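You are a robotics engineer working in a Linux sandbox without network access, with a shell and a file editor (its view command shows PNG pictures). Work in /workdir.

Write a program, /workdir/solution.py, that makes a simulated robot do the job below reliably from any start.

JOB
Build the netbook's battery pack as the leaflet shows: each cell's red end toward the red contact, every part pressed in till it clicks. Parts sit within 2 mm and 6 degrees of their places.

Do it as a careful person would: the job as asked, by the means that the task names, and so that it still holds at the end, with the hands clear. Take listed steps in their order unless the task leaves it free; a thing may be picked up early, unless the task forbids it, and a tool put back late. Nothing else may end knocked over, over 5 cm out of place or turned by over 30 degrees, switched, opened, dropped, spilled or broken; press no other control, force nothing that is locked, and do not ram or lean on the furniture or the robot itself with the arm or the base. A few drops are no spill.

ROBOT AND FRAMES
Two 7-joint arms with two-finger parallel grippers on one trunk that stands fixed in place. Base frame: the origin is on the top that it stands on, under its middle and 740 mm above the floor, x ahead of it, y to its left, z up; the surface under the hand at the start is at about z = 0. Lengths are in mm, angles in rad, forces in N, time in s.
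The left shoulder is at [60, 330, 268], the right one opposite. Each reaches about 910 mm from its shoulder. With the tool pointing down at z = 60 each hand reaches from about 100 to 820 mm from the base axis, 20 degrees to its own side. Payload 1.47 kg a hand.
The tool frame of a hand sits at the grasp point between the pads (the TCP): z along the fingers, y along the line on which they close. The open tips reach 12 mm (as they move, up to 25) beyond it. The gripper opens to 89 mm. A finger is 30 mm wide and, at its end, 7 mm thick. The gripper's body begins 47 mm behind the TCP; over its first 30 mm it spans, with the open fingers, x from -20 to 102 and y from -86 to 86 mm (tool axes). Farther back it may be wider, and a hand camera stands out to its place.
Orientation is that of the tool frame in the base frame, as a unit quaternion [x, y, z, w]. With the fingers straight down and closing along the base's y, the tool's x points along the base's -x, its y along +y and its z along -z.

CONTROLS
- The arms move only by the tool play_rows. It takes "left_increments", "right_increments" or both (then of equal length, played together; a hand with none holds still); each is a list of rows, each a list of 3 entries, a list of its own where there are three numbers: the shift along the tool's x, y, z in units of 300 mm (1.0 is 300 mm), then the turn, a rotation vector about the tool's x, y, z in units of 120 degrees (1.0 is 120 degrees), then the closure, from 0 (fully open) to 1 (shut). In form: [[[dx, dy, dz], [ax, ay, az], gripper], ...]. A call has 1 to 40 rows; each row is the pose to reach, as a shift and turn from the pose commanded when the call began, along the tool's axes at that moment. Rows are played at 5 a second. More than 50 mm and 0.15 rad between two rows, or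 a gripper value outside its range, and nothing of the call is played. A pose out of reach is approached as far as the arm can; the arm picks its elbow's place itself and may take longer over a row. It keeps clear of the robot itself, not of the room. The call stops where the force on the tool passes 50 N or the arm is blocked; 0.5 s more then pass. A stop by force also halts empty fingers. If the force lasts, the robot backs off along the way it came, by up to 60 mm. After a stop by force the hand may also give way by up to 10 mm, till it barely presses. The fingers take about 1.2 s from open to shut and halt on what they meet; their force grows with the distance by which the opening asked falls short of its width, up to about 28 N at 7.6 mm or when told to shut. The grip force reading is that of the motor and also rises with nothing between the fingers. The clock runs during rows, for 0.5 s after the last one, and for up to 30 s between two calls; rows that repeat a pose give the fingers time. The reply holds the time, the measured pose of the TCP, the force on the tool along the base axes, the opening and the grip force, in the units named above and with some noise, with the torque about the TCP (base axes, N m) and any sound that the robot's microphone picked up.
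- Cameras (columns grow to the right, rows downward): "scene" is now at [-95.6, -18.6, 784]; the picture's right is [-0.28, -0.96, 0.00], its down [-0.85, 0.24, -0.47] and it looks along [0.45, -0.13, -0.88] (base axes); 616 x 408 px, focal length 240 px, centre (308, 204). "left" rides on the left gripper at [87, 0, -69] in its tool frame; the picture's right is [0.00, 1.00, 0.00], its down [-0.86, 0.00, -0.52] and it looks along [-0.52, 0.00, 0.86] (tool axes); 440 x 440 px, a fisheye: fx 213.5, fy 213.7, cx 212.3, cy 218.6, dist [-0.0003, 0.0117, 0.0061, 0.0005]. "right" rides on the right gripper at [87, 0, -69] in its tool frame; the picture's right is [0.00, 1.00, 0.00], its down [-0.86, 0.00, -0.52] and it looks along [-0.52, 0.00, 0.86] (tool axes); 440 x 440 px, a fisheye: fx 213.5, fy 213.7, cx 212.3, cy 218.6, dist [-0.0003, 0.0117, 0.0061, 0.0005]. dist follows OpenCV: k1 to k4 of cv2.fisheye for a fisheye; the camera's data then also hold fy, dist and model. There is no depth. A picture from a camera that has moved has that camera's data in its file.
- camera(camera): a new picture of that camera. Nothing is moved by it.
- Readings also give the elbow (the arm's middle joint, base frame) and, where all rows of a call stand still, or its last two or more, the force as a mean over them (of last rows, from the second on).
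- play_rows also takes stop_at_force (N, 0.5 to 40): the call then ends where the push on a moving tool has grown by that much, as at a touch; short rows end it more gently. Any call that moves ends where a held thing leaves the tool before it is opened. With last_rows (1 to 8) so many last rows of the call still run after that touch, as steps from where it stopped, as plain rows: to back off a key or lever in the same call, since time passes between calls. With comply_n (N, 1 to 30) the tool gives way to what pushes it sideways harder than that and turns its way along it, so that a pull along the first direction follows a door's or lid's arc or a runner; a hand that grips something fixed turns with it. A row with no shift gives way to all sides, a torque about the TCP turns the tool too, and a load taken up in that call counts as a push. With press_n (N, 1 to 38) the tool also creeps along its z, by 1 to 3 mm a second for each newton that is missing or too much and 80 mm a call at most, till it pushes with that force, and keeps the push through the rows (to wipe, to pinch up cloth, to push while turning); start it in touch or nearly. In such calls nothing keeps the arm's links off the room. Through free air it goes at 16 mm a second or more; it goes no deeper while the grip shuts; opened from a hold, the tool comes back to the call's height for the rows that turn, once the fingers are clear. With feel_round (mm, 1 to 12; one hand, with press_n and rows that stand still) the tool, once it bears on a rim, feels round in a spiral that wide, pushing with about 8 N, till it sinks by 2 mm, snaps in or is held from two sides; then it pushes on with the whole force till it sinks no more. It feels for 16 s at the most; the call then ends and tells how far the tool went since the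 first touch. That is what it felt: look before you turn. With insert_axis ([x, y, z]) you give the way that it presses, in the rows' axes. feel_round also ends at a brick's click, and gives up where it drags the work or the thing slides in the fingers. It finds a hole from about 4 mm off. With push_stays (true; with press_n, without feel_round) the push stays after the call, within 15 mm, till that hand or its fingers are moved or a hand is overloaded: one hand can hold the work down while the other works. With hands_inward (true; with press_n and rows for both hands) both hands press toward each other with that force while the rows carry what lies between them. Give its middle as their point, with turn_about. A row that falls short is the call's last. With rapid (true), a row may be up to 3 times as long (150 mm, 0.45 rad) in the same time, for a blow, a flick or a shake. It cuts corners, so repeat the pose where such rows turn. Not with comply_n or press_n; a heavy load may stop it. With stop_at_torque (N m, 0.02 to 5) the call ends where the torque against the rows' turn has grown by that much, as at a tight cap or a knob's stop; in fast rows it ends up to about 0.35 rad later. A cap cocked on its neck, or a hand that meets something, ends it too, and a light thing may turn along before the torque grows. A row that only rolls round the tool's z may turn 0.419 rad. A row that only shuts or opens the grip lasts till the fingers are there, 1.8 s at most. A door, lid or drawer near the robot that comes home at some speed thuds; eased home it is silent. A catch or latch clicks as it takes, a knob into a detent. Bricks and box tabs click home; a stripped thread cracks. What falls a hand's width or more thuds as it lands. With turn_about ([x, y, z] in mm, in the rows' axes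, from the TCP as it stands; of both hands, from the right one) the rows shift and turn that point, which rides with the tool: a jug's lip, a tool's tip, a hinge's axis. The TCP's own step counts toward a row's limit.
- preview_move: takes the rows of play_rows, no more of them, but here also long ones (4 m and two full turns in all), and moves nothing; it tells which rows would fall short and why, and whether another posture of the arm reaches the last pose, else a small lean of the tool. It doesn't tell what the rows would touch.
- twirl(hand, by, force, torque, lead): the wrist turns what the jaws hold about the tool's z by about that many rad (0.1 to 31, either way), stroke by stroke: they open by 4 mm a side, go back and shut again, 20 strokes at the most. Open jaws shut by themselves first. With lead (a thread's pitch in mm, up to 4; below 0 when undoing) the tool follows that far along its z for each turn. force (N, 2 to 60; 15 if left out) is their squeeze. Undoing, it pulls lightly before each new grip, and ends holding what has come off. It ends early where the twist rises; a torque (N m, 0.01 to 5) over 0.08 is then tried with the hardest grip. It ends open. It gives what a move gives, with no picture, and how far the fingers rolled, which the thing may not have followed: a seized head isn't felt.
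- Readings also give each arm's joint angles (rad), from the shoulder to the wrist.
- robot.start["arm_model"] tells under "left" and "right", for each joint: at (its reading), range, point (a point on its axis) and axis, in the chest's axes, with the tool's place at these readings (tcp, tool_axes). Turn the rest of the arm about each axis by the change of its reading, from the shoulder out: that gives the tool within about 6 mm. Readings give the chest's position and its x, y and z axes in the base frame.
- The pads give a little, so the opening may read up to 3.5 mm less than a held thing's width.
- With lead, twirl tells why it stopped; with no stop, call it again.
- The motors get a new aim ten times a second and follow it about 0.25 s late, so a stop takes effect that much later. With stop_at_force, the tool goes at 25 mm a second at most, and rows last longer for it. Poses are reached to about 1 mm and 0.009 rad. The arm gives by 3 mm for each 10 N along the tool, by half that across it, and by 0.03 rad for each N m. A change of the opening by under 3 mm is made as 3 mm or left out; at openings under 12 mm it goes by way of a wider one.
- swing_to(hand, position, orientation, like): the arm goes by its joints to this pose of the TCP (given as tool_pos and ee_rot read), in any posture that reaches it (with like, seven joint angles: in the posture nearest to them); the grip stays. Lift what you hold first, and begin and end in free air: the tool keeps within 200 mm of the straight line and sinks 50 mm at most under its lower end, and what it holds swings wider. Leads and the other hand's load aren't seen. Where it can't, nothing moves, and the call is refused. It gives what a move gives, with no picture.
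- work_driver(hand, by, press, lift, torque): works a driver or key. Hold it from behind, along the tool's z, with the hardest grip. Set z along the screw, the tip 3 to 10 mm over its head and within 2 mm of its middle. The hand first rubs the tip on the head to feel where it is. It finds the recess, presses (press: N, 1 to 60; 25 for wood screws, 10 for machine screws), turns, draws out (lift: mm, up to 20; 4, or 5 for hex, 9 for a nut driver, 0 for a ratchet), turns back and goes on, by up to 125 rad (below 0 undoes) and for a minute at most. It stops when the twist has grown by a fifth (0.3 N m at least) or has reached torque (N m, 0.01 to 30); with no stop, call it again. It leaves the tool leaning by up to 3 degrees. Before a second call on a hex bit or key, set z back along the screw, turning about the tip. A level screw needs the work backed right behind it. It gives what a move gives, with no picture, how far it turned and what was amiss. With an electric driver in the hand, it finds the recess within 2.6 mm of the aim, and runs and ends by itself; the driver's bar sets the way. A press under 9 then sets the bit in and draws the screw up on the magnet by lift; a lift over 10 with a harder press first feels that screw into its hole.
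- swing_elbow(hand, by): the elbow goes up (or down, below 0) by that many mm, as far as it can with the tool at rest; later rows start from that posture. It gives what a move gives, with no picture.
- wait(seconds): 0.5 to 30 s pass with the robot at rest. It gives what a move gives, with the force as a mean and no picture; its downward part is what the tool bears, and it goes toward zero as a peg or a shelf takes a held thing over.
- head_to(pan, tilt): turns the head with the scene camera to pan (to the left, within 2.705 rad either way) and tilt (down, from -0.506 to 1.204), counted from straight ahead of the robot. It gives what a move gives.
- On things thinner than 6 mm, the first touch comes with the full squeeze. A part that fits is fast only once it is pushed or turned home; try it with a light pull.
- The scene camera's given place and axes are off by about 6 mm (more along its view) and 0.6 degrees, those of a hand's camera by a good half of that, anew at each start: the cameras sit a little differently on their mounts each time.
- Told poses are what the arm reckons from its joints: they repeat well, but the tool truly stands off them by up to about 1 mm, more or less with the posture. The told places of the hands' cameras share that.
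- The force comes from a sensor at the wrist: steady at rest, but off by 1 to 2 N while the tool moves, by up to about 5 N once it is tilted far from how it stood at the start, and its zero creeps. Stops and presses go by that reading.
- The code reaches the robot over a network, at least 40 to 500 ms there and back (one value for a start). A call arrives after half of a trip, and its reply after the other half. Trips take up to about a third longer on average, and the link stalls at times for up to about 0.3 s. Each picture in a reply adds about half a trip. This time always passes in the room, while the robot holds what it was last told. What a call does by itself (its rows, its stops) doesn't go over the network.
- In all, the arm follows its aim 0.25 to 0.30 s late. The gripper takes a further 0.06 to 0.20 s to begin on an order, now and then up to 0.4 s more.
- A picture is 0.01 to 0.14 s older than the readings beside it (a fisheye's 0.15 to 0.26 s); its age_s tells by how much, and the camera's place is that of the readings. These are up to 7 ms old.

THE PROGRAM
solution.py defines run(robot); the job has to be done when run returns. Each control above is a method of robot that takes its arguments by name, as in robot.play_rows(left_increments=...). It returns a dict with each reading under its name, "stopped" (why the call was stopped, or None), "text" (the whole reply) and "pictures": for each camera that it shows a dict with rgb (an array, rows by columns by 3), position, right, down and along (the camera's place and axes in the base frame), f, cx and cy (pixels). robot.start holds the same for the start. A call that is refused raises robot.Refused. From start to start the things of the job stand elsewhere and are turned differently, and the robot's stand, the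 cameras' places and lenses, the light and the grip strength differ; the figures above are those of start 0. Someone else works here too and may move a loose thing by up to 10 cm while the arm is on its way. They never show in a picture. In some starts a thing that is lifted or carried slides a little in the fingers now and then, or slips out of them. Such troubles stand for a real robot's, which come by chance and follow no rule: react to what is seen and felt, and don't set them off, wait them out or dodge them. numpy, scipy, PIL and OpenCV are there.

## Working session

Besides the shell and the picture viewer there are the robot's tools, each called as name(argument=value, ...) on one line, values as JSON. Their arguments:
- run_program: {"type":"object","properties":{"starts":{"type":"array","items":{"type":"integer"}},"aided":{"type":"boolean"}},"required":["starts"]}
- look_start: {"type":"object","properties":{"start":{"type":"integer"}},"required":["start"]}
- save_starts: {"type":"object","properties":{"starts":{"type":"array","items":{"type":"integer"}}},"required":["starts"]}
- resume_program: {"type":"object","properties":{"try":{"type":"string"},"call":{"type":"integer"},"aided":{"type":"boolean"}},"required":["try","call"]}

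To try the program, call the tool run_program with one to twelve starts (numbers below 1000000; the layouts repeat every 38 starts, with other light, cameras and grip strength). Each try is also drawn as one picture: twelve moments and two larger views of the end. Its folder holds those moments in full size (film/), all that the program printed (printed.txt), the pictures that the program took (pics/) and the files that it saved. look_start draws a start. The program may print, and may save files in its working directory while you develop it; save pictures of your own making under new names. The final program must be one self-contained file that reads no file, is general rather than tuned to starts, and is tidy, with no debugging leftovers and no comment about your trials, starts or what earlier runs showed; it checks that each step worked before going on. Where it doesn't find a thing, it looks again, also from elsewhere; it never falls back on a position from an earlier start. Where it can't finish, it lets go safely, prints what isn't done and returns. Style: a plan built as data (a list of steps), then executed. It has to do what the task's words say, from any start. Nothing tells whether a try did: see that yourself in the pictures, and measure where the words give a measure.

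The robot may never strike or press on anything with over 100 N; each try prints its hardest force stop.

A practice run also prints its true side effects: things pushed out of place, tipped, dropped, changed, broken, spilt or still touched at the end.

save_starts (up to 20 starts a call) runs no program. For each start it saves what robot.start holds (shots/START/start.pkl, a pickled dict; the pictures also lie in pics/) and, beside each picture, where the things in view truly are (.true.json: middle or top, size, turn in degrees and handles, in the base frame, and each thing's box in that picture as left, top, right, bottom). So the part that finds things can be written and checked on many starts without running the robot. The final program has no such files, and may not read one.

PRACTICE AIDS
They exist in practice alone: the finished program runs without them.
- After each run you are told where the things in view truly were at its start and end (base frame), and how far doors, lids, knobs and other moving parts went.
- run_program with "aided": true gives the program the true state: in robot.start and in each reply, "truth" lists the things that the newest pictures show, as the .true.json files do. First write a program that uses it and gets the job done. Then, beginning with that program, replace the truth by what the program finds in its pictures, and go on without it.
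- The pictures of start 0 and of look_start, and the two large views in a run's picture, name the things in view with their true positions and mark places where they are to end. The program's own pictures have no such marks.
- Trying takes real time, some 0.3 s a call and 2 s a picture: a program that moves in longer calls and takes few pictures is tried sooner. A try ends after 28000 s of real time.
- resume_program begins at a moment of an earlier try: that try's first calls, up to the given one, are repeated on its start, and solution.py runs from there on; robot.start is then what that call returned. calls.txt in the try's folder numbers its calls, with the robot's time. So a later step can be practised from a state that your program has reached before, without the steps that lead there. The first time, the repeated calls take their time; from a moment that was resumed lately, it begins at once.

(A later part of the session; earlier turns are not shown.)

```bash
cd /workdir; ls; wc -l src/*
```

```text
__pycache__
build.sh
c1.py
c10.py
c11.py
c12.py
c13.py
c2.py
c3.py
c4.py
c5.py
c6.py
c7.py
c8.py
c9.py
cal0.pkl
cal1.pkl
calib0.py
calib1.py
data.py
dev.py
devrun.py
e1.py
e2.py
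e3.py
ed.py
f1.py
f2.py
f3.py
f4.py
fake.py
fit0.py
g1.py
g2.py
g3.py
g4.py
lg.py
lib0.py
mos.py
o1.py
o2.py
o3.py
o4.py
o5.py
o6.py
off.py
pack.py
pack_v1.py
pics
runs
s1.py
s10.py
s11.py
s12.py
s2.py
s3.py
s4.py
s5.py
s6.py
s7.py
s8.py
s9.py
shots
show0.py
solution.py
src
start0
summ.py
t1.py
t2.py
t3.py
tp.py
tr.py
vd.py
vis0.py
  121 src/10_geometry.py
  136 src/20_things.py
  306 src/30_vision.py
  148 src/40_arm.py
   93 src/45_grips.py
  179 src/50_rig.py
  321 src/60_skills.py
   81 src/70_plan.py
 1385 total
```

```bash
cd /workdir; cat src/60*; cat src/70*
```

```text
# ---------------------------------------------------------------------------- handling parts

UNSEEN = Kind('whatever lies about', (600, 1000, 80), 0, None, {})
HOVER = 28.     # how far above its seat a part is measured
FIRM = 40.      # the hardest push on a part, in N


class Builder(Rig):
    """What the robot can do with the parts."""

    def find_bench(self):
        """Finds the work board with the head's camera."""
        picture = self.robot.start['pictures']['scene']
        for pan in (0, 0.5, -0.5, None):
            board = find_board(picture)
            if board is not None:
                self.bench.board, self.bench.shell = board, board @ NEST_MIDDLE
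                self.bench.leaflet = board @ pose((165, 0, 0)) @ np.diag([1, 1.4, 1, 1])     # it may stand to either side
                return
            if pan is not None:
                self.call('head_to', pan=pan, tilt=1.1)
                picture = self.call('camera', camera='scene')['pictures']['scene']
        raise Setback('the work board is not to be seen')

    def take_stock(self, kinds):
        """Looks over the whole bench for the loose parts, which are of these kinds, and measures the fixtures."""
        bench, shots = self.bench, []
        seated, last = [thing for thing in bench.things if thing.seated], {kind: bench.loose(kind) for kind in kinds}
        bench.things = [*seated, Thing(UNSEEN, bench.board)]
        for arm in self.arms[::-1]:
            self.park(arm)
        for arm in self.arms:
            shots += self.survey(arm) + ([] if seated else self.circle(arm))
            self.park(arm)
        if not seated:
            board, sure = calibrate(shots, bench.board)
            if sure < 0.35:
                raise Setback('the shell is not to be seen in its nest')
            bench.board, bench.shell, bench.leaflet = board, board @ NEST_MIDDLE, find_leaflet(shots, board)
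        bench.things = seated
        for kind in (LID, CELL, CONNECTOR, LINK, RED, BLACK, CIRCUIT):
            if kind in kinds:
                found = find(kind, shots, bench, bench.region(place(bench.board), 520), bench.things, kinds.count(kind),
                             [thing.pose for thing in last[kind]])
                bench.things += [thing for _, thing in found]

    def locate(self, arm, thing):
        """Looks at a loose part from close by and from two sides, following it if it has been moved."""
        bench, kind = self.bench, thing.kind
        self.park(self.other(arm))
        for _ in range(3):
            shots, spot = [], place(thing.pose)

            def liking(way):
                return 12 * abs(way[:, 2] - 0.87) + sum(8 * ramp(way @ unit(place(s.camera) - spot), 0.6, 1) for s in shots)

            for _ in range(2):
                shots.append(self.look(arm, corners(thing.box), liking, bench.boxes([thing]),
                                       (190, 230) if kind is LID else (135, 160, 200)))
            found = find(kind, shots, bench, bench.region(spot, 120), [t for t in bench.things if t is not thing],
                         starts=[thing.pose])
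            if not found:
                break
            at = found[0][1].pose
            thing.pose = at if kind.mark or at[:3, 2] @ thing.pose[:3, 2] > 0 else at @ spin(Y, 180)
            if norm(place(at) - spot) < 20:
                return shots
        bench.things.remove(thing)
        raise Setback(f'the {kind.name} is no longer where it was')

    def find_top(self, arm, thing):
        """Looks squarely at a lying contact to tell its top from its foot: upside down it does not click."""
        bench, sags = self.bench, []
        for lean in (0, 0.2, -0.2):
            shot = self.look(arm, corners(thing.box), lambda way: abs(way @ thing.pose[:3, ::2] - (lean, 0)) @ (8, 30),
                             bench.boxes([thing]), (95, 110, 125, 150))
            guess = thing.kind.guess(thing.pose, (1, 0.1, 1, 0.1, 1, 0.1))
            adjust([guess], [shot], bench.clutter([thing]), (2, 1))
            sags.append(sag(guess.pose, shot))
            if abs(sum(sags)) > 0.16:
                break
        if sum(sags) < 0:
            thing.pose = thing.pose @ spin(Y, 180)

    def close_on(self, arm, thing, grip, at):
        """Slides the open fingers round the part, which is `at` that pose, and shuts them."""
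        target = at @ grip.tool
        arm.settle(target @ pose(-(thing.kind.depth + 8) * Z))
        arm.slide(target, step=5, stop_at_force=4)
        short = place(inv(arm.pose) @ target)[2]
        if short < 2:
            arm.grip(0)
            if abs(arm.width + 1 - grip.width) < 3:
                arm.load, arm.held = thing, inv(arm.pose) @ at
                arm.held[1, 3] = 0
                return
            arm.grip(grip.width + 2 * grip.gap)
        arm.withdraw(35)
        raise Setback(f'the fingers ' + ('missed' if short < 2 else 'met something beside') + f' the {thing.kind.name}')

    def handier(self, thing):
        """The arms in the order of the ease with which they get at a loose part."""
        ways = ways_to_pick(thing, self.bench)
        targets = thing.pose @ np.reshape([way.tool for way in ways], (-1, 4, 4))
        costs = np.array([2 * way.cost for way in ways])

        def effort(arm):
            obstacles = np.concatenate([self.bench.boxes(), self.other(arm).boxes()[:1]])
            return norm(place(thing.pose) - arm.shoulder) / 40 + next(self.openings(arm, targets, costs, 40, obstacles), [99])[0]

        return sorted(self.arms, key=effort)

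    def sits(self, thing, step):
        """Whether a loose part is in the step's place, the right way round, and only has to be pressed."""
        ways = inv(self.bench.shell @ step.seat) @ thing.pose @ thing.kind.turns
        return (thing.kind is step.kind and (abs(place(ways[0])) < (4, 3.5, 5)).all()
                and np.einsum('nii->n', ways[:, :3, :3]).max() > 2.93)

    def choose(self, steps):
        """The loose part to deal with next: one that is in the shell, or else the one that is easiest to get at."""
        bench, kind = self.bench, steps[0].kind

        def rank(thing):
            return (not self.sits(thing, steps[0]), any(self.sits(thing, step) for step in steps),
                    clearance(thing.box[None], bench.shell @ TRAY) > 1,
                    min([way.cost for way in ways_to_pick(thing, bench)], default=np.inf))

        if not bench.loose(kind):
            raise Setback(f'no {kind.name} is to be seen')
        return min(bench.loose(kind), key=rank)

    def pick(self, arm, thing, shots):
        """Picks up a loose part, which these pictures show."""
        bench, kind = self.bench, thing.kind
        if not kind.mark and abs(thing.pose[2, 1]) > 0.5:
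            self.find_top(arm, thing)
        ways = ways_to_pick(thing, bench)
        if not ways:
            raise Setback(f'there is no room for the fingers at the {kind.name}')
        costs = np.array([way.cost for way in ways])
        arm.grip(ways[costs.argmin()].width + 10)
        grip = ways[self.approach(arm, thing.pose @ [way.tool for way in ways], 2 * costs, 40)]
        if abs(arm.asked - grip.width - 2 * grip.gap) > 1:
            arm.grip(grip.width + 2 * grip.gap)
        last, guess = self.shoot(arm), kind.guess(thing.pose, (0.7,) * 6)
        cover = bench.clutter([thing])
        adjust([guess], [*shots, last], cover, (2, 1, 1), [shot.wobble for shot in shots])
        if support(guess, [last], cover) < min(0.2, support(guess, shots, cover) - 0.4):
            raise Setback(f'the {kind.name} has been moved')
        self.close_on(arm, thing, grip, guess.pose)
        bench.things.remove(thing)
        arm.slide(pose(45 * Z) @ arm.pose, step=8)

    def gauge(self, arm, shots, play, bodies=()):
        """Measures how the part sits in the hand; the fingers fix it to within `play` between them."""
        kind, cover = arm.load.kind, self.bench.clutter()
        closing = abs(arm.held[1, :3]) > 0.7
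        for free in (4, 0.8):       # unless it has clearly slid, it is very nearly where it was taken
            slack = np.r_[np.where(closing, play, free), np.where(closing, 8, 1)] * (1, 1, 1, 0.1 if kind is CELL else 1, 1, 1)
            guess = kind.guess(arm.pose @ arm.held, slack)
            adjust([guess], shots, cover, (8, 5, 3))
            adjust([guess, *bodies], shots, cover, (2, 1.5, 1, 1), [shot.wobble for shot in shots])
            if norm(place(guess.pose - guess.prior)) > 3.5:
                break
        if support(guess, shots, cover) > 0.2:
            arm.held = inv(arm.pose) @ guess.pose
        part = arm.pose @ arm.held
        turned, sure = orient(kind, part, shots, ())
        if turned is not part and sure > 0.2:
            arm.held = inv(arm.pose) @ turned
            raise Setback(f'the {kind.name} has to be turned round')

    def present(self, giver):
        """Holds the part out in such a way that the other hand can take it."""
        taker, bench, ours = self.other(giver), self.bench, inv(giver.held)
        theirs = min(takeovers(giver.load.kind, giver.grasp()), key=lambda grip: grip.cost).tool
        level = frame(-Z, -giver.sign * Y) @ inv(frame((ours + theirs)[:3, 2] + 0.3 * Y * ours[1, 2] + 0.01 * Y,
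                                                       (ours - theirs)[:3, 2]))
        places = carry(bench.board, dots((-90, -10, 60), (-190, 0, 190), (80, 130, 190)))
        parts = np.array([pose(at) @ spin(Z, yaw) @ level for at in places for yaw in range(-90, 91, 30)])
        takings = parts[:, None] @ [theirs, theirs @ spin(Z, 180)]
        costs = (place(parts)[:, 2] / 100 + (abs(place(inv(bench.shell) @ parts))[:, :2] < (60, 150)).all(1)
                 + taker.postures(takings.reshape(-1, 4, 4), taker.joints)[1].reshape(len(parts), -1).min(1))
        obstacles = self.obstacles(giver)
        for _, index, joints in self.reachable(giver, parts @ ours, costs, giver.hand(), obstacles, 20):
            around = np.array([*bench.boxes(), *giver.body(joints, giver.hand()), STRAYS])
            ways = self.openings(taker, takings[index], np.zeros(2), 30, around)
            if (any(self.room(taker, way, PALM, around) > 15 and self.route(taker, way, around) for _, _, way in ways)
                    and self.travel(giver, joints, parts[index] @ ours, obstacles)):
                return
        raise Setback('the hands find no place to meet')

    def hand_over(self, giver):
        """Lets the other hand take the part by its upper edge."""
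        taker, thing = self.other(giver), giver.load
        self.park(taker)
        self.present(giver)
        ways = takeovers(thing.kind, giver.grasp())
        taker.grip(35)
        self.approach(taker, giver.pose @ giver.held @ [way.tool for way in ways], np.array([2 * way.cost for way in ways]), 30)
        shots = [self.shoot(giver), self.shoot(taker)]
        shots[1].wobble.slack = (1.2, 1.2, 1.2, 0.2, 0.2, 0.2)      # the arms agree less well in such postures
        self.gauge(giver, shots, 0.3)
        part = giver.pose @ giver.held
        grip = min(takeovers(thing.kind, giver.grasp()), key=lambda way: way.cost + 9 * norm(offset(taker.pose, part @ way.tool)[3:]))
        taker.grip(grip.width + 2 * grip.gap)
        self.close_on(taker, thing, grip, part)
        giver.release(5)
        giver.withdraw(40)

    def lay_down(self, arm):
        """Puts the part down on a free spot of the work board, and lets go of it."""
        bench, kind, ours = self.bench, arm.load.kind, inv(arm.held)
        self.park(self.other(arm))
        ways = spin(X, [0, 90, 180, 270]) if kind.thin else kind.turns
        rest = ways[(ways @ ours)[:, 2, 2].argmin()]
        height = BOARD_TOP + (9 if kind is CELL else abs(rest[2, :3]) @ kind.size / 2)
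        parts = np.array([bench.board @ pose(spot) @ spin(Z, yaw) @ rest for yaw in range(0, 360, 45)
                          for spot in dots(range(-110, 111, 20), range(-340, 341, 20), [height])])
        room = clearance((parts @ kind.box)[:, None], bench.clutter(), 45)
        room = np.minimum(room, 4 * clearance(parts[:, None] @ ours @ gripper(arm.width + 10), bench.boxes()[2:]))
        reach = norm(place(parts)[:, :2] - arm.shoulder[:2], axis=1)
        costs = np.where(room > 5, (45 - room) / 3 + abs(reach - 380) / 15, np.inf)
        part = parts[self.approach(arm, parts @ ours, costs, 45)]
        arm.slide(pose(-2 * Z) @ part @ ours, step=5, stop_at_force=3)
        thing = arm.release(4)
        thing.pose = part
        bench.things.append(thing)
        arm.withdraw(45)

    def can_seat(self, arm, step):
        """Whether the part is held from above and by its faces, and the fingers let it go deep enough."""
        targets, lifts = self.placings(arm, self.bench.shell @ step.seat)
        return targets[0, 2, 2] < -0.94 and abs(targets[0, :3, 1] @ (self.bench.shell @ step.seat)[:3, 1]) > 0.9 and lifts.min() <= step.drop

    def can_pass(self, arm):
        with suppress(Setback):
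            return arm.load.kind.thin and takeovers(arm.load.kind, arm.grasp())

    def back_off(self):
        """Lifts the hands that are down among the parts."""
        for arm in self.arms:
            if arm.pose[2, 3] < 75:
                arm.slide(pose(30 * Z) @ arm.pose, step=8, stop_at_force=8)

    def placings(self, arm, seat):
        """The tool's poses that put the held part into its seat, and how far above each the fingers are stopped."""
        targets = seat @ arm.load.kind.turns @ inv(arm.held)
        targets = targets[targets[:, 2, 2] < targets[:, 2, 2].min() + 0.01]
        lifts = np.arange(0, HOVER, 0.5)
        fingers = pose(np.outer(lifts, Z))[:, None, None] @ targets[:, None] @ gripper(arm.load.kind.size[1] + 3)[:4]
        return targets, lifts[(clearance(fingers, self.bench.clutter(), 1) > 0.2).argmax(0)]

    def insert(self, arm, step):
        """Lowers the part into its place in the shell, while the other hand's camera watches, and lets go of it."""
        bench, watcher, kind = self.bench, self.other(arm), step.kind
        self.park(watcher)
        seat = bench.shell @ step.seat
        targets, lifts = self.placings(arm, seat)
        self.approach(arm, targets, lifts, HOVER)
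        lower = arm.boxes()[5:]
        points = corners(arm.pose @ arm.held @ kind.box)
        side = seat[:3, 1] * (1, 1, 0)
        view = self.look(watcher, points, lambda way: 12 * abs(way[:, 2] - 0.62) + 12 * (0.8 - (
            way @ side if kind is CIRCUIT else abs(way @ side))), np.concatenate([bench.boxes(), arm.boxes()[:-1]]),
                         (200, 240) if kind is LID else (135, 160, 200), pose(-HOVER * Z) @ lower)
        for _ in range(3):
            shell = Guess(bench.shell, (0.3, 0.3, 0.01, 0.01, 0.01, 0.1), {'grey': tops([*TRAY, *inv(NEST_MIDDLE) @ NEST])})
            self.gauge(arm, [self.shoot(arm), view], 0.7, [shell])
            seat = shell.pose @ step.seat
            targets, lifts = self.placings(arm, seat)
            best = (inv(arm.pose) @ targets)[:, 0, 0].argmax()
            target, lift = targets[best], lifts[best]
            deep = target[2, 3] + max(lift, 1) + 2
            arm.settle(pose((HOVER - 6) * Z) @ target)
            arm.settle(pose(step.entry * Z) @ target)
            arm.slide(pose((lift - 0.5) * Z) @ target, step=3, stop_at_force=7)
            if arm.pose[2, 3] > deep:
                arm.slide(arm.pose, press_n=5, feel_round=3.5)
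            if arm.pose[2, 3] < deep:
                thing = arm.release(3)
                thing.pose = seat
                bench.things.append(thing)
                return thing
            arm.slide(pose((HOVER + place(target - arm.pose)[2]) * Z) @ arm.pose, step=8)
            view = self.shoot(watcher)
        raise Setback(f'the {kind.name} does not go into its place')

    def push(self, arm, target):
        """Pushes down on the target, harder and harder till there is a click; gives how far beyond it the tool got."""
        arm.settle(pose(7 * Z) @ target)
        free, strain = arm.force, np.zeros(3)
        arm.slide(pose(-1.5 * Z) @ target, step=3, stop_at_force=3)
        for _ in range(30):
            left, load = place(target - arm.pose), arm.force - free
            if self.clicks or left[2] > 3 or load[2] > (FIRM if left[2] > -3.5 else FIRM / 3):
                break
            further = np.r_[left[:2] + load[:2] / 6, -1.5]
            strain += further
            arm.slide(pose(place(arm.pose - target) + further) @ target)
        arm.slide(pose(35 * Z - strain) @ arm.pose, step=12)
        return left[2]

    def press(self, arm, thing, step, again=False):
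        """Presses a part home with the shut finger tips. One that is pressed `again` may have clicked before."""
        kind, seat = thing.kind, thing.pose
        targets = frame(np.outer((1, -1), seat[:3, 0]), -Z, carry(seat, np.array([*step.push, kind.size[2] / 2])) + tip(0) * Z)
        if again:
            self.approach(arm, targets, np.zeros(2), 30)
        target = targets[(inv(arm.pose) @ targets)[:, 0, 0].argmax()]
        arm.slide(pose((place(target - arm.pose)[2] + 12) * Z) @ arm.pose, step=5)
        if self.clicks:
            arm.withdraw(25)
        else:
            arm.grip(0)
            home = self.push(arm, target) > -1.5
            if not (self.clicks or home and again and kind.mark):
                if home and not kind.mark:
                    thing.pose = seat @ spin(Y, 180)      # a contact that is home without a click is upside down
                raise Setback(f'the {kind.name} did not click')
        thing.seated = True
# ---------------------------------------------------------------------------------- the plan

@dataclass(eq=False)
class Step:
    """One part to be fitted."""
    name: str
    kind: Kind
    seat: np.ndarray        # its pose in the shell's frame
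    entry: float = 12.      # how far above the seat it still touches nothing
    drop: float = 7.        # how far above the seat it may be let go
    push: tuple = (0, 0)    # where on its top it is pressed


PLAN = [
    Step('protection board', CIRCUIT, frame(-Y, Z, (-22.4, 25.5, 23.5))),
    Step('blade connector', CONNECTOR, frame(-Y, Z, (-22.4, -73, 23.5))),
    Step('black contact', BLACK, frame(X, Z, (5.75, 107.25, 23.5)), entry=22, drop=8, push=(0, -5.5)),
    Step('red contact', RED, frame(X, Z, (5.75, -107.25, 23.5)), entry=22, drop=8, push=(0, 5.5)),
    *(Step(f'{side} link', LINK, frame(X, Z, (5.75, y, 23.5))) for side, y in (('left', 35.75), ('right', -35.75))),
    *(Step(f'{side} {row} cell', CELL, frame(-Y, Z, (x, y, 23)), entry=22, drop=16)
      for row, x in (('back', 15.95), ('front', -4.45)) for side, y in (('left', 70.7), ('middle', -0.8), ('right', -72.3))),
    Step('lid', LID, frame(-Y, Z, (0, 0, 30)), entry=15),
]


def advance(builder, steps, failures):
    """Does what comes next for the first of the steps; tells whether its part is then pressed in."""
    step, bench = steps[0], builder.bench
    arm = next((arm for arm in builder.arms if arm.load), None)
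    builder.clicks = 0
    if not arm:
        if failures % 3 == 2 or not bench.loose(step.kind):
            builder.take_stock([s.kind for s in steps])
        thing = builder.choose(steps)
        arm = builder.handier(thing)[failures // 3 % 2]
        shots = builder.locate(arm, thing)
        if builder.sits(thing, step):
            thing.pose = bench.shell @ step.seat
            builder.press(arm, thing, step, again=True)
            return True
        if not any(builder.sits(thing, later) for later in steps):
            builder.pick(arm, thing, shots)
    elif failures < 3 and builder.can_seat(arm, step):
        builder.press(arm, builder.insert(arm, step), step)
        return True
    elif failures < 3 and builder.can_pass(arm):
        builder.hand_over(arm)
    else:
        builder.lay_down(arm)
    return False


def carry_out(builder, steps):
    """Does the first of the steps, trying again after setbacks; tells whether it is done."""
    failures = 0
    for _ in range(20):
        try:
            if advance(builder, steps, failures):
                return True
            failures = 0
        except Setback as setback:
            print(f'{steps[0].name}: {setback}')
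            failures += 1
            with suppress(Setback):
                builder.back_off()
    return False


def run(robot):
    builder, steps = Builder(robot), list(PLAN)
    builder.find_bench()
    while steps and carry_out(builder, steps):
        print(f'{steps.pop(0).name}: pressed in')
    for arm in builder.arms:
        with suppress(Setback):
            if arm.load:
                builder.lay_down(arm)
        with suppress(Setback):
            builder.park(arm)
    if steps:
        print('not done:', ', '.join(step.name for step in steps))
```

```bash
cd /workdir; cat src/10*; cat src/20*
```

```text
"""Builds the netbook's battery pack.

Poses are 4x4 matrices in the robot's base frame, in mm. A box is the matrix that maps the cube
[-1, 1]^3 onto it, so that it can be carried along by a pose like any other frame.
"""
import itertools
from contextlib import suppress
from dataclasses import dataclass
from functools import cache

import cv2
import numpy as np
from numpy import radians
from numpy.linalg import inv, norm
from scipy.spatial import ConvexHull
from scipy.spatial.transform import Rotation

X, Y, Z = np.eye(3)


class Setback(Exception):
    """Something did not go as planned; the step may be tried again."""


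class Refusal(Setback):
    """The robot has refused a call."""


# ---------------------------------------------------------------------------------- geometry

def pose(shift=(0, 0, 0), turn=(0, 0, 0)):
    """Poses from shifts and rotation vectors."""
    shift, turn = np.broadcast_arrays(np.asarray(shift, float), np.asarray(turn, float))
    out = np.tile(np.eye(4), shift.shape[:-1] + (1, 1))
    out[..., :3, :3] = Rotation.from_rotvec(turn.reshape(-1, 3).copy()).as_matrix().reshape(shift.shape + (3,))
    out[..., :3, 3] = shift
    return out


def spin(axis, degrees):
    return pose(turn=np.multiply.outer(radians(degrees), axis))


def frame(x, z, at=(0, 0, 0)):
    """Poses whose z axis lies along z, and whose x axis lies as near to x as it can."""
    x, z, at = np.broadcast_arrays(x, unit(z), at)
    y = unit(np.cross(z, x))
    out = pose(at)
    out[..., :3, :3] = np.stack([np.cross(y, z), y, z], -1)
    return out


def unit(v):
    return v / np.maximum(norm(v, axis=-1, keepdims=True), 1e-9)


def place(T):
    return T[..., :3, 3]


def carry(T, points):
    return points @ T[:3, :3].T + T[:3, 3]


def turn_of(T):
    return Rotation.from_matrix(T[:3, :3]).as_rotvec()


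def offset(a, b):
    """The shift and the turn, along the base's axes, that take pose a to pose b."""
    return np.r_[place(b) - place(a), turn_of(b @ inv(a))]


def moved(T, by):
    """Pose T after such a shift and turn."""
    return pose(place(T) + by[:3], by[3:]) @ pose(-place(T)) @ T


def box(x0, x1, y0, y1, z0, z1):
    out = np.diag([abs(x1 - x0) / 2, abs(y1 - y0) / 2, abs(z1 - z0) / 2, 1])
    out[:3, 3] = (x0 + x1) / 2, (y0 + y1) / 2, (z0 + z1) / 2
    return out


def block(size, at=(0, 0, 0)):
    return pose(at) @ np.diag([*np.divide(size, 2), 1])


def corners(b):
    return carry(b, np.array(list(itertools.product((-1., 1.), repeat=3))))


def clearance(a, b, enough=20.):
    """The least gap between the boxes a (..., n) and b (..., m), counted up to `enough`."""
    size_a, size_b = norm(a[..., :3, :3], axis=-2), norm(b[..., :3, :3], axis=-2)
    axes_a, axes_b = a[..., :3, :3] / size_a[..., None, :], b[..., :3, :3] / size_b[..., None, :]
    apart = place(a)[..., :, None, :] - place(b)[..., None, :, :]
    local = np.einsum('...nmi,...mij->...nmj', apart, axes_b)
    gap = norm(np.maximum(abs(local) - size_b[..., None, :, :], 0), axis=-1) - norm(size_a, axis=-1)[..., None]
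    near = np.nonzero(gap < enough)
    ea, eb = (np.broadcast_to(e, gap.shape + (3, 3))[near].swapaxes(1, 2)
              for e in (a[..., :, None, :3, :3], b[..., None, :, :3, :3]))
    ways = unit(np.concatenate([ea, eb, np.cross(ea[:, :, None], eb[:, None]).reshape(-1, 9, 3)], 1))
    spans = abs(ways @ np.concatenate([ea, eb], 1).swapaxes(1, 2)).sum(-1)
    splits = abs(ways @ apart[near][..., None])[..., 0] - spans
    gap[near] = np.where(spans > 1e-3, splits, -np.inf).max(-1)
    return np.minimum(gap.min((-1, -2)), enough)


def crosses(starts, ends, boxes):
    """Which of the line segments pass through one of the boxes."""
    into = inv(boxes)
    a, b = (np.einsum('mij,...j->...mi', into[:, :3, :3], p) + into[:, :3, 3] for p in (starts, ends))
    way = np.where(abs(b - a) < 1e-9, 1e-9, b - a)
    low, high = (-1 - a) / way, (1 - a) / way
    enter, leave = np.minimum(low, high).max(-1), np.maximum(low, high).min(-1)
    return ((enter < leave) & (leave > 0) & (enter < 1)).any(-1)


def ramp(value, low, high):
    return np.clip((value - low) / (high - low), 0, 1)
# ------------------------------------------------------------------------------------ things

def dots(xs, ys, zs):
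    return np.array(list(itertools.product(xs, ys, zs)), float)


def rod(length, radius):
    return np.array([carry(spin(X, a), np.array([s * length / 2, radius, 0])) for a in range(0, 360, 15) for s in (1, -1)])


@dataclass(eq=False)
class Mark:
    """What tells a part from itself turned by `flip`: points that have a colour, unless `screen` hides them."""
    flip: np.ndarray
    colour: str
    points: np.ndarray
    screen: tuple = ()


@dataclass(eq=False)
class Kind:
    """A kind of part. Its x axis runs along it, y goes through its faces, and z is up once it is seated."""
    name: str
    size: tuple
    depth: float            # how far below its top the finger tips hold it for seating
    turns: np.ndarray       # the turns that leave it as it is
    shape: dict             # its colours, each with the corners of the convex pieces that have it
    blind: tuple = ()       # boxes that hide those pieces from the sides where they have another colour
    mark: Mark = None

    @property
    def box(self):
        return block(self.size)

    @property
    def thin(self):
        return self.size[1] < 10

    def guess(self, at, slack):
        return Guess(at, slack, self.shape, self.blind)


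def contact(colour, depth):
    strips = [corners(box(-17.5, 17.5, s * 2.1, s * 2.15, -4.5, 4.5)) for s in (1, -1)]
    return Kind(f'{colour} contact', (41, 5, 19), depth, spin(Z, [0, 180]),
                {colour: [corners(block((41, 4.2, 19)))], 'grey': strips}, [block((40, 3.8, 18))])


BLACK, RED, LINK = contact('black', 5.5), contact('red', 5.5), contact('yellow', 7)
CIRCUIT = Kind('protection board', (110, 7, 19), 8, spin(Z, [0]),
               {'circuit': [corners(box(-55, 55, 3.4, 3.5, -9.5, 9.5))],
                'lacquer': [corners(box(-55, 55, 0.5, 3.1, -9.5, 9.5))],
                'white': [corners(box(36, 52, -3.5, 0, 9.7, 9.8))]},
               [box(-70, 70, 3.2, 3.3, -25, 10.5), box(33, 55, -6, 3, 9.6, 9.65)],
               Mark(spin(Y, 180), 'white', dots((39, 44, 49), (-2.5, -1.5), (8,)), [box(-55, 55, 0.5, 3.5, -9, 9)]))
CONNECTOR = Kind('blade connector', (34, 7, 19), 7, spin(Z, [0, 180]), {'blue': [corners(block((34, 7, 19)))]}, (),
                 Mark(spin(Y, 180), 'blue', dots(range(-12, 13), (-3.5, 3.5), (-4, -7)), [block((34, 6, 19))]))
CELL = Kind('cell', (65, 18, 18), 12, spin(X, np.arange(0, 360, 15)), {'cell': [rod(65, 9)]},
            [box(s * 32.6, s * 32.7, -15, 15, -15, 15) for s in (1, -1)],
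            Mark(spin(Z, 180), 'red', dots((24, 26, 28), (0,), (0,))))
LID = Kind('lid', (232, 58, 14), 10, spin(Z, [0]), {'grey': [corners(box(-116, 116, -29, 29, 6.9, 7))]}, (),
           Mark(spin(Z, 180), 'grey', dots(range(68, 95, 2), (-8, -3, 2, 7), (7,))))


@dataclass(eq=False)
class Thing:
    kind: Kind
    pose: np.ndarray
    seated: bool = False

    @property
    def box(self):
        return self.pose @ self.kind.box


# The fixtures and the furniture, in the frame of the work board: on the table, under the board's middle.
BOARD_TOP = 12.
BOARD = box(-150, 150, -380, 380, 0, BOARD_TOP)
NEST_MIDDLE = pose((-10, 0, 0))
NEST = NEST_MIDDLE @ np.array([box(s * 30, s * 37.7, -45.1, 45.1, 12, 20) for s in (1, -1)]
                              + [box(-22.1, 22.1, s * 117, s * 124.7, 12, 20) for s in (1, -1)])
HOLDERS = np.array([block((47.4, 12.8, 9), (75, y, 16.5)) for y in (170, 220, 270, 320)]
                   + [block((14.4, 117.4, 8.6), (-15, 245, 16.3)), block((14.4, 41.4, 8.6), (-85, 245, 16.3))])
CRADLES = np.array([block((20.6, 51.4, 8), (x, y, 16)) for x in (85, 10, -65) for y in (-195, -299.5)])
ROOM = np.array([box(-900, 900, -1500, 1500, -100, 0), BOARD,
                 box(380, 500, -1500, 1500, 0, 1500), box(-900, 900, 628, 700, 0, 1500),  # the walls
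                 box(-900, 900, -900, -630, 0, 280)])                                  # the next bench
LEAF = spin(Y, 20) @ box(0, 0.1, -210, 210, 0, 282)     # the leaflet's face, from the middle of its foot
LEAFLET = np.array([pose((93, 0, 0)) @ spin(Z, turn) @ pose((-93, 0, 0)) @ spin(Y, 20) @ box(-3, 3, -215, 215, 0, 285)
                    for turn in (0, 180)])
POLE = np.array([box(-100, 80, -35, 35, 0, 125), box(-130, 0, -30, 30, 0, 900)])
STRAYS = box(-900, 900, -900, 900, 0, 32)     # where a thing may lie that someone has moved
TRAY = np.array([box(-29.2, 29.2, -116, 116, 12, 23)]       # the shell from outside, in its own frame
                + [box(-25, 25, s * 110.5, s * 113.7, 12, 33.2) for s in (1, -1)])
SHELL = np.array([box(x0, x1, -116, 116, 12, top) for x0, x1, top in  # its floor and walls
                  ((-29.2, 29.2, 14), (-29.2, -14.2, 23), (4.6, 6.9, 23), (25.8, 29.2, 23))] + [*TRAY[1:]])


def tops(boxes):
    """The top faces of upright boxes, as thin convex pieces."""
    return [corners(b @ box(-1, 1, -1, 1, 0.98, 1)) for b in boxes]


class Bench:
    """What is known of the scene."""

    def __init__(self):
        self.board = self.shell = self.leaflet = None
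        self.things = []

    def furniture(self):
        """The table, the work board, and what stands round them."""
        return np.array([*self.board @ ROOM, *self.leaflet @ LEAFLET, *POLE])

    def clutter(self, but=()):
        """Everything that stands on the table or the work board."""
        loose = [t.box for t in self.things if t not in but]
        return np.array([*self.board @ np.concatenate([HOLDERS, CRADLES, NEST]), *self.shell @ SHELL, *loose])

    def boxes(self, but=()):
        return np.concatenate([self.furniture(), self.clutter(but)])

    def loose(self, kind):
        return [thing for thing in self.things if thing.kind is kind and not thing.seated]

    def ground(self, points):
        """The height of the shell, the work board or the table under the points."""
        return np.max([(b[2, 3] + b[2, 2]) * (abs(carry(inv(b), points)[..., :2]) < 1).all(-1)
                       for b in (self.board @ BOARD, self.shell @ TRAY[0])], 0)

    def region(self, middle, reach):
        """The part of the table round a point in which things can lie: (x0, x1, y0, y1)."""
        x, y = middle[:2]
        return max(x - reach, 20), min(x + reach, self.board[0, 3] + 350), y - reach, y + reach
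```

```bash
cd /workdir; cat src/40*; cat src/45*
```

```text
# -------------------------------------------------------------------------------------- arms

OPEN = 89.
PAD = 30.
LINKS = np.array([box(-60, 60, -65, 100, -190, 50), box(-48, 48, -50, 115, -48, 200),  # from the shoulder,
                  box(-45, 97, -72, 45, 190, 338), box(-65, 97, -102, 42, 248, 470),    # the arm stretched up
                  box(-65, 15, -88, 42, 460, 678), box(-140, 15, -50, 50, 585, 735)])


def tip(width):
    """How far the finger tips reach beyond the TCP at this opening."""
    return np.sqrt(55 ** 2 - (width / 2 - 9) ** 2) - 29.6


def gripper(width):
    """The gripper as boxes in the tool frame; the first four are the fingers."""
    y, z = width / 2, tip(width)
    side = [(7, 0, 6), (12.5, 6, 48), (32, 38, 62), (54, 54, 92)]
    fingers = [box(-PAD / 2, PAD / 2, s * y, s * (y + out), z - a, z - b) for out, a, b in side for s in (1, -1)]
    return np.array(fingers + [box(-38, 38, -52, 52, -150, -45), box(-58, -33, -20, 20, -123, -85),
                               box(30, 110, -22, 22, -105, -60)])


PALM = gripper(OPEN)[8:]


class Arm:
    """One arm: its kinematics, its readings and its elementary moves."""

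    def __init__(self, side, start, call):
        self.side, self.call, model = side, call, start['arm_model'][side]
        chest = frame(start['chest axes'][0], start['chest axes'][2], start['chest position'])
        self.limits, self.reference = np.array(model['range']), np.array(model['at'])
        self.pivots, self.axes = carry(chest, np.array(model['point'])), unit(model['axis'] @ chest[:3, :3].T)
        self.twists = np.zeros((7, 4, 4))
        self.twists[:, :3, :3] = np.cross(np.eye(3), self.axes[:, None])
        self.twists[:, :3, 3] = np.cross(self.pivots, self.axes)
        self.tool = chest @ frame(model['tool_axes'][0], model['tool_axes'][2], model['tcp'])
        self.shoulder = self.pivots[1]
        self.sign = np.sign(self.shoulder[1])
        self.sense = np.sign(self.axes[0, 2])     # the left arm is the mirror image of the right one
        self.links = inv(self.chain(np.zeros(7))[:6]) @ pose(self.shoulder) @ np.diag([1, self.sense, 1, 1]) @ LINKS
        self.parking = frame(X, -Z, self.shoulder + (270, 0, 160))
        self.load = self.held = None    # the thing in the fingers, and its pose in the tool's frame
        self.read(start)
        self.mount = Guess(inv(self.pose) @ told_place(start['pictures'][side]), (2.5, 2.5, 6, 0.35, 0.35, 0.35))
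        self.asked, self.trail = self.width, []     # the opening last asked for, the postures swung from

    def read(self, reply):
        self.pose = pose(reply[self.side + '_tool_pos'], Rotation.from_quat(reply[self.side + '_ee_rot']).as_rotvec())
        self.joints, self.force, self.torque, self.width = (
            np.array(reply[f'{self.side}_{name}']) for name in ('joint angles', 'ft_force', 'wrist_torque', 'width'))

    def chain(self, joints):
        """How each link has moved from where it is in the arm's model."""
        angle = (joints - self.reference)[..., None, None]
        out = np.eye(4) + np.sin(angle) * self.twists + (1 - np.cos(angle)) * (self.twists @ self.twists)
        for i in range(1, 7):
            out[..., i, :, :] = out[..., i - 1, :, :] @ out[..., i, :, :]
        return out

    def tcp(self, joints):
        return self.chain(joints)[..., 6, :, :] @ self.tool

    def body(self, joints, hand):
        """The boxes of the links, followed by the boxes `hand`, which are given in the tool frame."""
        chain = self.chain(joints)
        return np.concatenate([chain[..., :6, :, :] @ self.links, chain[..., 6:, :, :] @ self.tool @ hand], -3)

    def solve(self, targets, seeds):
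        """Joint angles that reach the targets, with the third joint as in the seeds; NaN where there are none."""
        joints = np.array(np.broadcast_to(seeds, np.broadcast_shapes(targets.shape[:-2] + (7,), seeds.shape)))
        free = [0, 1, 3, 4, 5]
        for _ in range(14):
            chain = self.chain(joints)
            tcp, links = chain[..., 6, :, :] @ self.tool, chain[..., free, :, :]
            axes, pivots = ((links[..., :3, :3] @ v[free, :, None])[..., 0] for v in (self.axes, self.pivots))
            levers = place(tcp)[..., None, :] - pivots - place(links)
            rates = np.concatenate([np.cross(axes, levers) / 300, np.cross(axes, tcp[..., None, :3, 2])], -1)
            miss = np.concatenate([place(targets - tcp) / 300, (targets - tcp)[..., :3, 2]], -1)
            step = np.linalg.solve(rates @ rates.swapaxes(-1, -2) + 1e-3 * np.eye(5), rates @ miss[..., None])[..., 0]
            joints[..., free] += step / np.maximum(1, abs(step).max(-1, keepdims=True) / 0.5)
        left = inv(self.tcp(joints)) @ targets
        joints[..., 6] += np.arctan2(left[..., 1, 0], left[..., 0, 0]) * np.sign(self.axes[6] @ self.tool[:3, 2])
        joints = (joints + np.pi) % (2 * np.pi) - np.pi
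        within = (joints > self.limits[:, 0] + 0.15) & (joints < self.limits[:, 1] - 0.15)
        joints[(norm(miss, axis=-1) > 0.005) | ~within.all(-1)] = np.nan
        return joints

    def postures(self, targets, near):
        """For each target a few postures and how awkward each of them is, coming from the joints `near`."""
        wrist = place(targets) - 240 * targets[:, :3, 2] - self.shoulder
        seeds = np.array([[-third, 0.2, third, 1.7, fifth, 1.3 if abs(fifth) < 2 else -0.8, 0]
                          for third in (0, 0.7, -0.7) for fifth in (0, 1.4, -1.4, 2.5, -2.5)])
        seeds = seeds + np.outer(self.sense * np.arctan2(wrist[:, 1], wrist[:, 0]), np.eye(7)[0])[:, None]
        joints = self.solve(targets[:, None], seeds)
        cost = (joints[..., 2] ** 2 + 0.15 * joints[..., 4] ** 2 + 3 * ramp(abs(joints[..., 5]), 0.5, 0) + (joints[..., 5] < 0)
                + 3 * ramp(abs(joints[..., 6]), 2.4, 3) + 3 * ramp(joints[..., 3], 2.65, 3)
                + 0.3 * abs(joints - near).max(-1))
        return joints, np.nan_to_num(cost, nan=np.inf)

    def hand(self):
        """The gripper and what it holds, as boxes in the tool frame."""
        own = gripper(self.width)
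        return np.concatenate([own, [self.held @ self.load.kind.box]]) if self.load else own

    def boxes(self):
        return self.body(self.joints, self.hand())

    def swing(self, joints, target):
        self.trail.append(self.joints)
        reply = self.call('swing_to', hand=self.side, position=place(target).tolist(), like=joints.tolist(),
                          orientation=Rotation.from_matrix(target[:3, :3]).as_quat().tolist())
        if reply['stopped']:
            raise Setback(f'the {self.side} arm was stopped: {reply["stopped"]}')

    def slide(self, target, step=25., **manner):
        """Moves in a straight line; `manner` holds further arguments for play_rows."""
        by = offset(self.pose, target)
        count = int(np.clip(np.ceil(max(norm(by[:3]) / step, norm(by[3:]) / 0.1)), 1, 40))
        steps = [inv(self.pose) @ moved(self.pose, by * (k + 1) / count) for k in range(count)]
        rows = [[(place(s) / 300).tolist(), (turn_of(s) / radians(120)).tolist(),
                 float(np.clip(1 - self.asked / OPEN, 0, 1))] for s in steps]
        self.call('play_rows', **{self.side + '_increments': rows}, **manner)

    def settle(self, target):
        """Moves to a pose nearby, and corrects what is left of the way; small moves overshoot, so by halves."""
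        self.slide(target, stop_at_force=6)
        for _ in range(2):
            left = offset(self.pose, target)
            if norm(left[:2]) > 0.5 or norm(left[3:]) > 0.015:
                self.slide(moved(self.pose, left / 2), stop_at_force=6)

    def grip(self, width):
        self.asked = width
        self.slide(self.pose)

    def grasp(self):
        return Grip(inv(self.held), abs(self.held[1, :3]) @ self.load.kind.size, 0)

    def release(self, gap):
        """Opens the fingers by `gap` on each side; gives the thing that they held."""
        thing, width, self.load = self.load, self.grasp().width, None
        self.grip(width + 2 * gap)
        return thing

    def withdraw(self, distance):
        self.slide(self.pose @ pose(-distance * Z), step=12)
# ------------------------------------------------------------------------------------- grips

@dataclass(eq=False)
class Grip:
    """A way to hold a part."""
    tool: np.ndarray    # the tool's pose in the part's frame
    width: float
    cost: float
    gap: float = 5.     # between each finger and the part, before they close

    def boxes(self):
        """The room that the gripper takes up while it closes, in the part's frame."""
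        return self.tool @ np.concatenate([gripper(self.width)[:2], gripper(self.width + 2 * self.gap)])


def grips(kind, closing, approach, depths, shifts, pitches=(0,)):
    """Grips that close along one axis of a part and come in along another, rated by how much of it they cover."""
    size, across = np.array(kind.size), np.cross(closing, approach)
    width, found = abs(closing) @ size, []
    pad = dots(np.arange(0.5 - PAD / 2, PAD / 2), [0], tip(width) - np.arange(0.25, 20, 0.5))
    for depth, shift, pitch, sign in itertools.product(depths, shifts, pitches, (1, -1)):
        tips = across * shift + approach * (depth - abs(approach) @ size / 2 - PAD / 2 * abs(np.sin(radians(pitch))))
        tool = frame(sign * across, approach, tips) @ spin(Y, sign * pitch) @ pose(-tip(width) * Z)
        area = (abs(carry(tool, pad)) < size / 2).all(1).sum() / 2
        if area > 25:
            found.append(Grip(tool, width, 80 / area + abs(pitch) / 40))
    return found


@cache
def seating_grips(kind):
    """The grips with which a part can be put into the shell: from above, by its faces."""
    reach = {CIRCUIT: 24, LID: 30, CELL: 16}.get(kind, 14)
    upright = grips(kind, Y, -Z, [kind.depth], np.arange(-reach, reach + 1, 2))
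    return [Grip(turn @ g.tool, g.width, g.cost + (g.tool[0, 3] / reach) ** 2 * 2) for g in upright for turn in kind.turns]


def takeovers(kind, grip):
    """The seating grips that the other hand can take while this grip holds."""
    options = seating_grips(kind)
    room = clearance(np.array([g.boxes() for g in options]), grip.boxes(), 5)
    if room.max() < 1.5:
        raise Setback(f'the {kind.name} leaves the other hand no room')
    return [Grip(g.tool, g.width, g.cost + (5 - r) / 3) for g, r in zip(options, room) if r >= 1.5]


@cache
def lifting_grips(kind):
    """The grips with which a thin part that lies can be lifted and handed over: by its ends or its edges."""
    length, thickness, _ = kind.size
    found = []
    for side in (Y, -Y):
        depths, pitches = thickness - np.array([0.3, 1.3, 2.5]), (0, 15, -15, 30, -30)
        found += grips(kind, Z, -side, depths, [s * d for s in (1, -1) for d in np.arange(18, length / 2 + 4, 3)], pitches)
        if length < OPEN - 15:
            found += grips(kind, X, -side, depths, np.arange(-15, 16, 3), pitches)
    useful = []
    for grip in found:
        with suppress(Setback):
            useful.append(Grip(grip.tool, grip.width, 1 + grip.cost + min(g.cost for g in takeovers(kind, grip))))
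    return useful


@cache
def spare_grips(kind):
    """Grips that are only good for taking a part out of an awkward place and laying it down elsewhere."""
    found, size = [], np.array(kind.size)
    for closing, approach in itertools.product((X, Y, Z), (Y, -Y, Z, -Z) if kind.thin else (-Z,)):
        width, height, breadth = closing @ size, abs(approach) @ size, abs(np.cross(closing, approach)) @ size
        if breadth and width < OPEN - 15:
            shifts = np.linspace(-1, 1, 7) * (min(breadth / 4, 25) if breadth > 20 else 12)
            found += grips(kind, closing, approach, {height - 0.3, 0.7 * height, min(6, height - 0.3)}, shifts, range(-45, 46, 15))
    return [Grip(turn @ g.tool, g.width, 7 + g.cost) for g in found for turn in (kind.turns if kind is CELL else [np.eye(4)])]


def ways_to_pick(thing, bench):
    """The grips for which there is room where the thing is now, with their costs there."""
    kind, around, ways = thing.kind, bench.boxes([thing]), []
    options = [g for g in seating_grips(kind) + spare_grips(kind) + (lifting_grips(kind) if kind.thin else [])
               if (thing.pose @ g.tool)[2, 2] < -0.7]
    around = around[[clearance(thing.box[None], b[None], 120) < 120 or i < 2 for i, b in enumerate(around)]]
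    for gap in (5, 3, 1.5):
        options = [Grip(g.tool, g.width, g.cost, gap) for g in options]
        hands = thing.pose @ np.array([g.boxes() for g in options]).reshape(len(options), -1, 4, 4)
        under, beside = clearance(hands, around[:2], 4), clearance(hands, around[2:], 4)
        flank = np.minimum(beside, clearance(hands @ np.diag([1, 1, 0.5, 1]), around[1:2], 4))
        costs = (5 - gap) / 3 + ramp(flank, 2, 0) + 2 * np.maximum(-beside, 0) + 2 * np.maximum(-under, 0)
        ways += [Grip(g.tool, g.width, g.cost + cost + 2 * (1 + (thing.pose @ g.tool)[2, 2]), gap)
                 for g, cost, fits in zip(options, costs, (beside > -1) & (under > -1)) if fits]
        options = [g for g, cost in zip(options, costs) if cost > (5 - gap) / 3 + 0.6]
        if not options:
            break
    return ways
```

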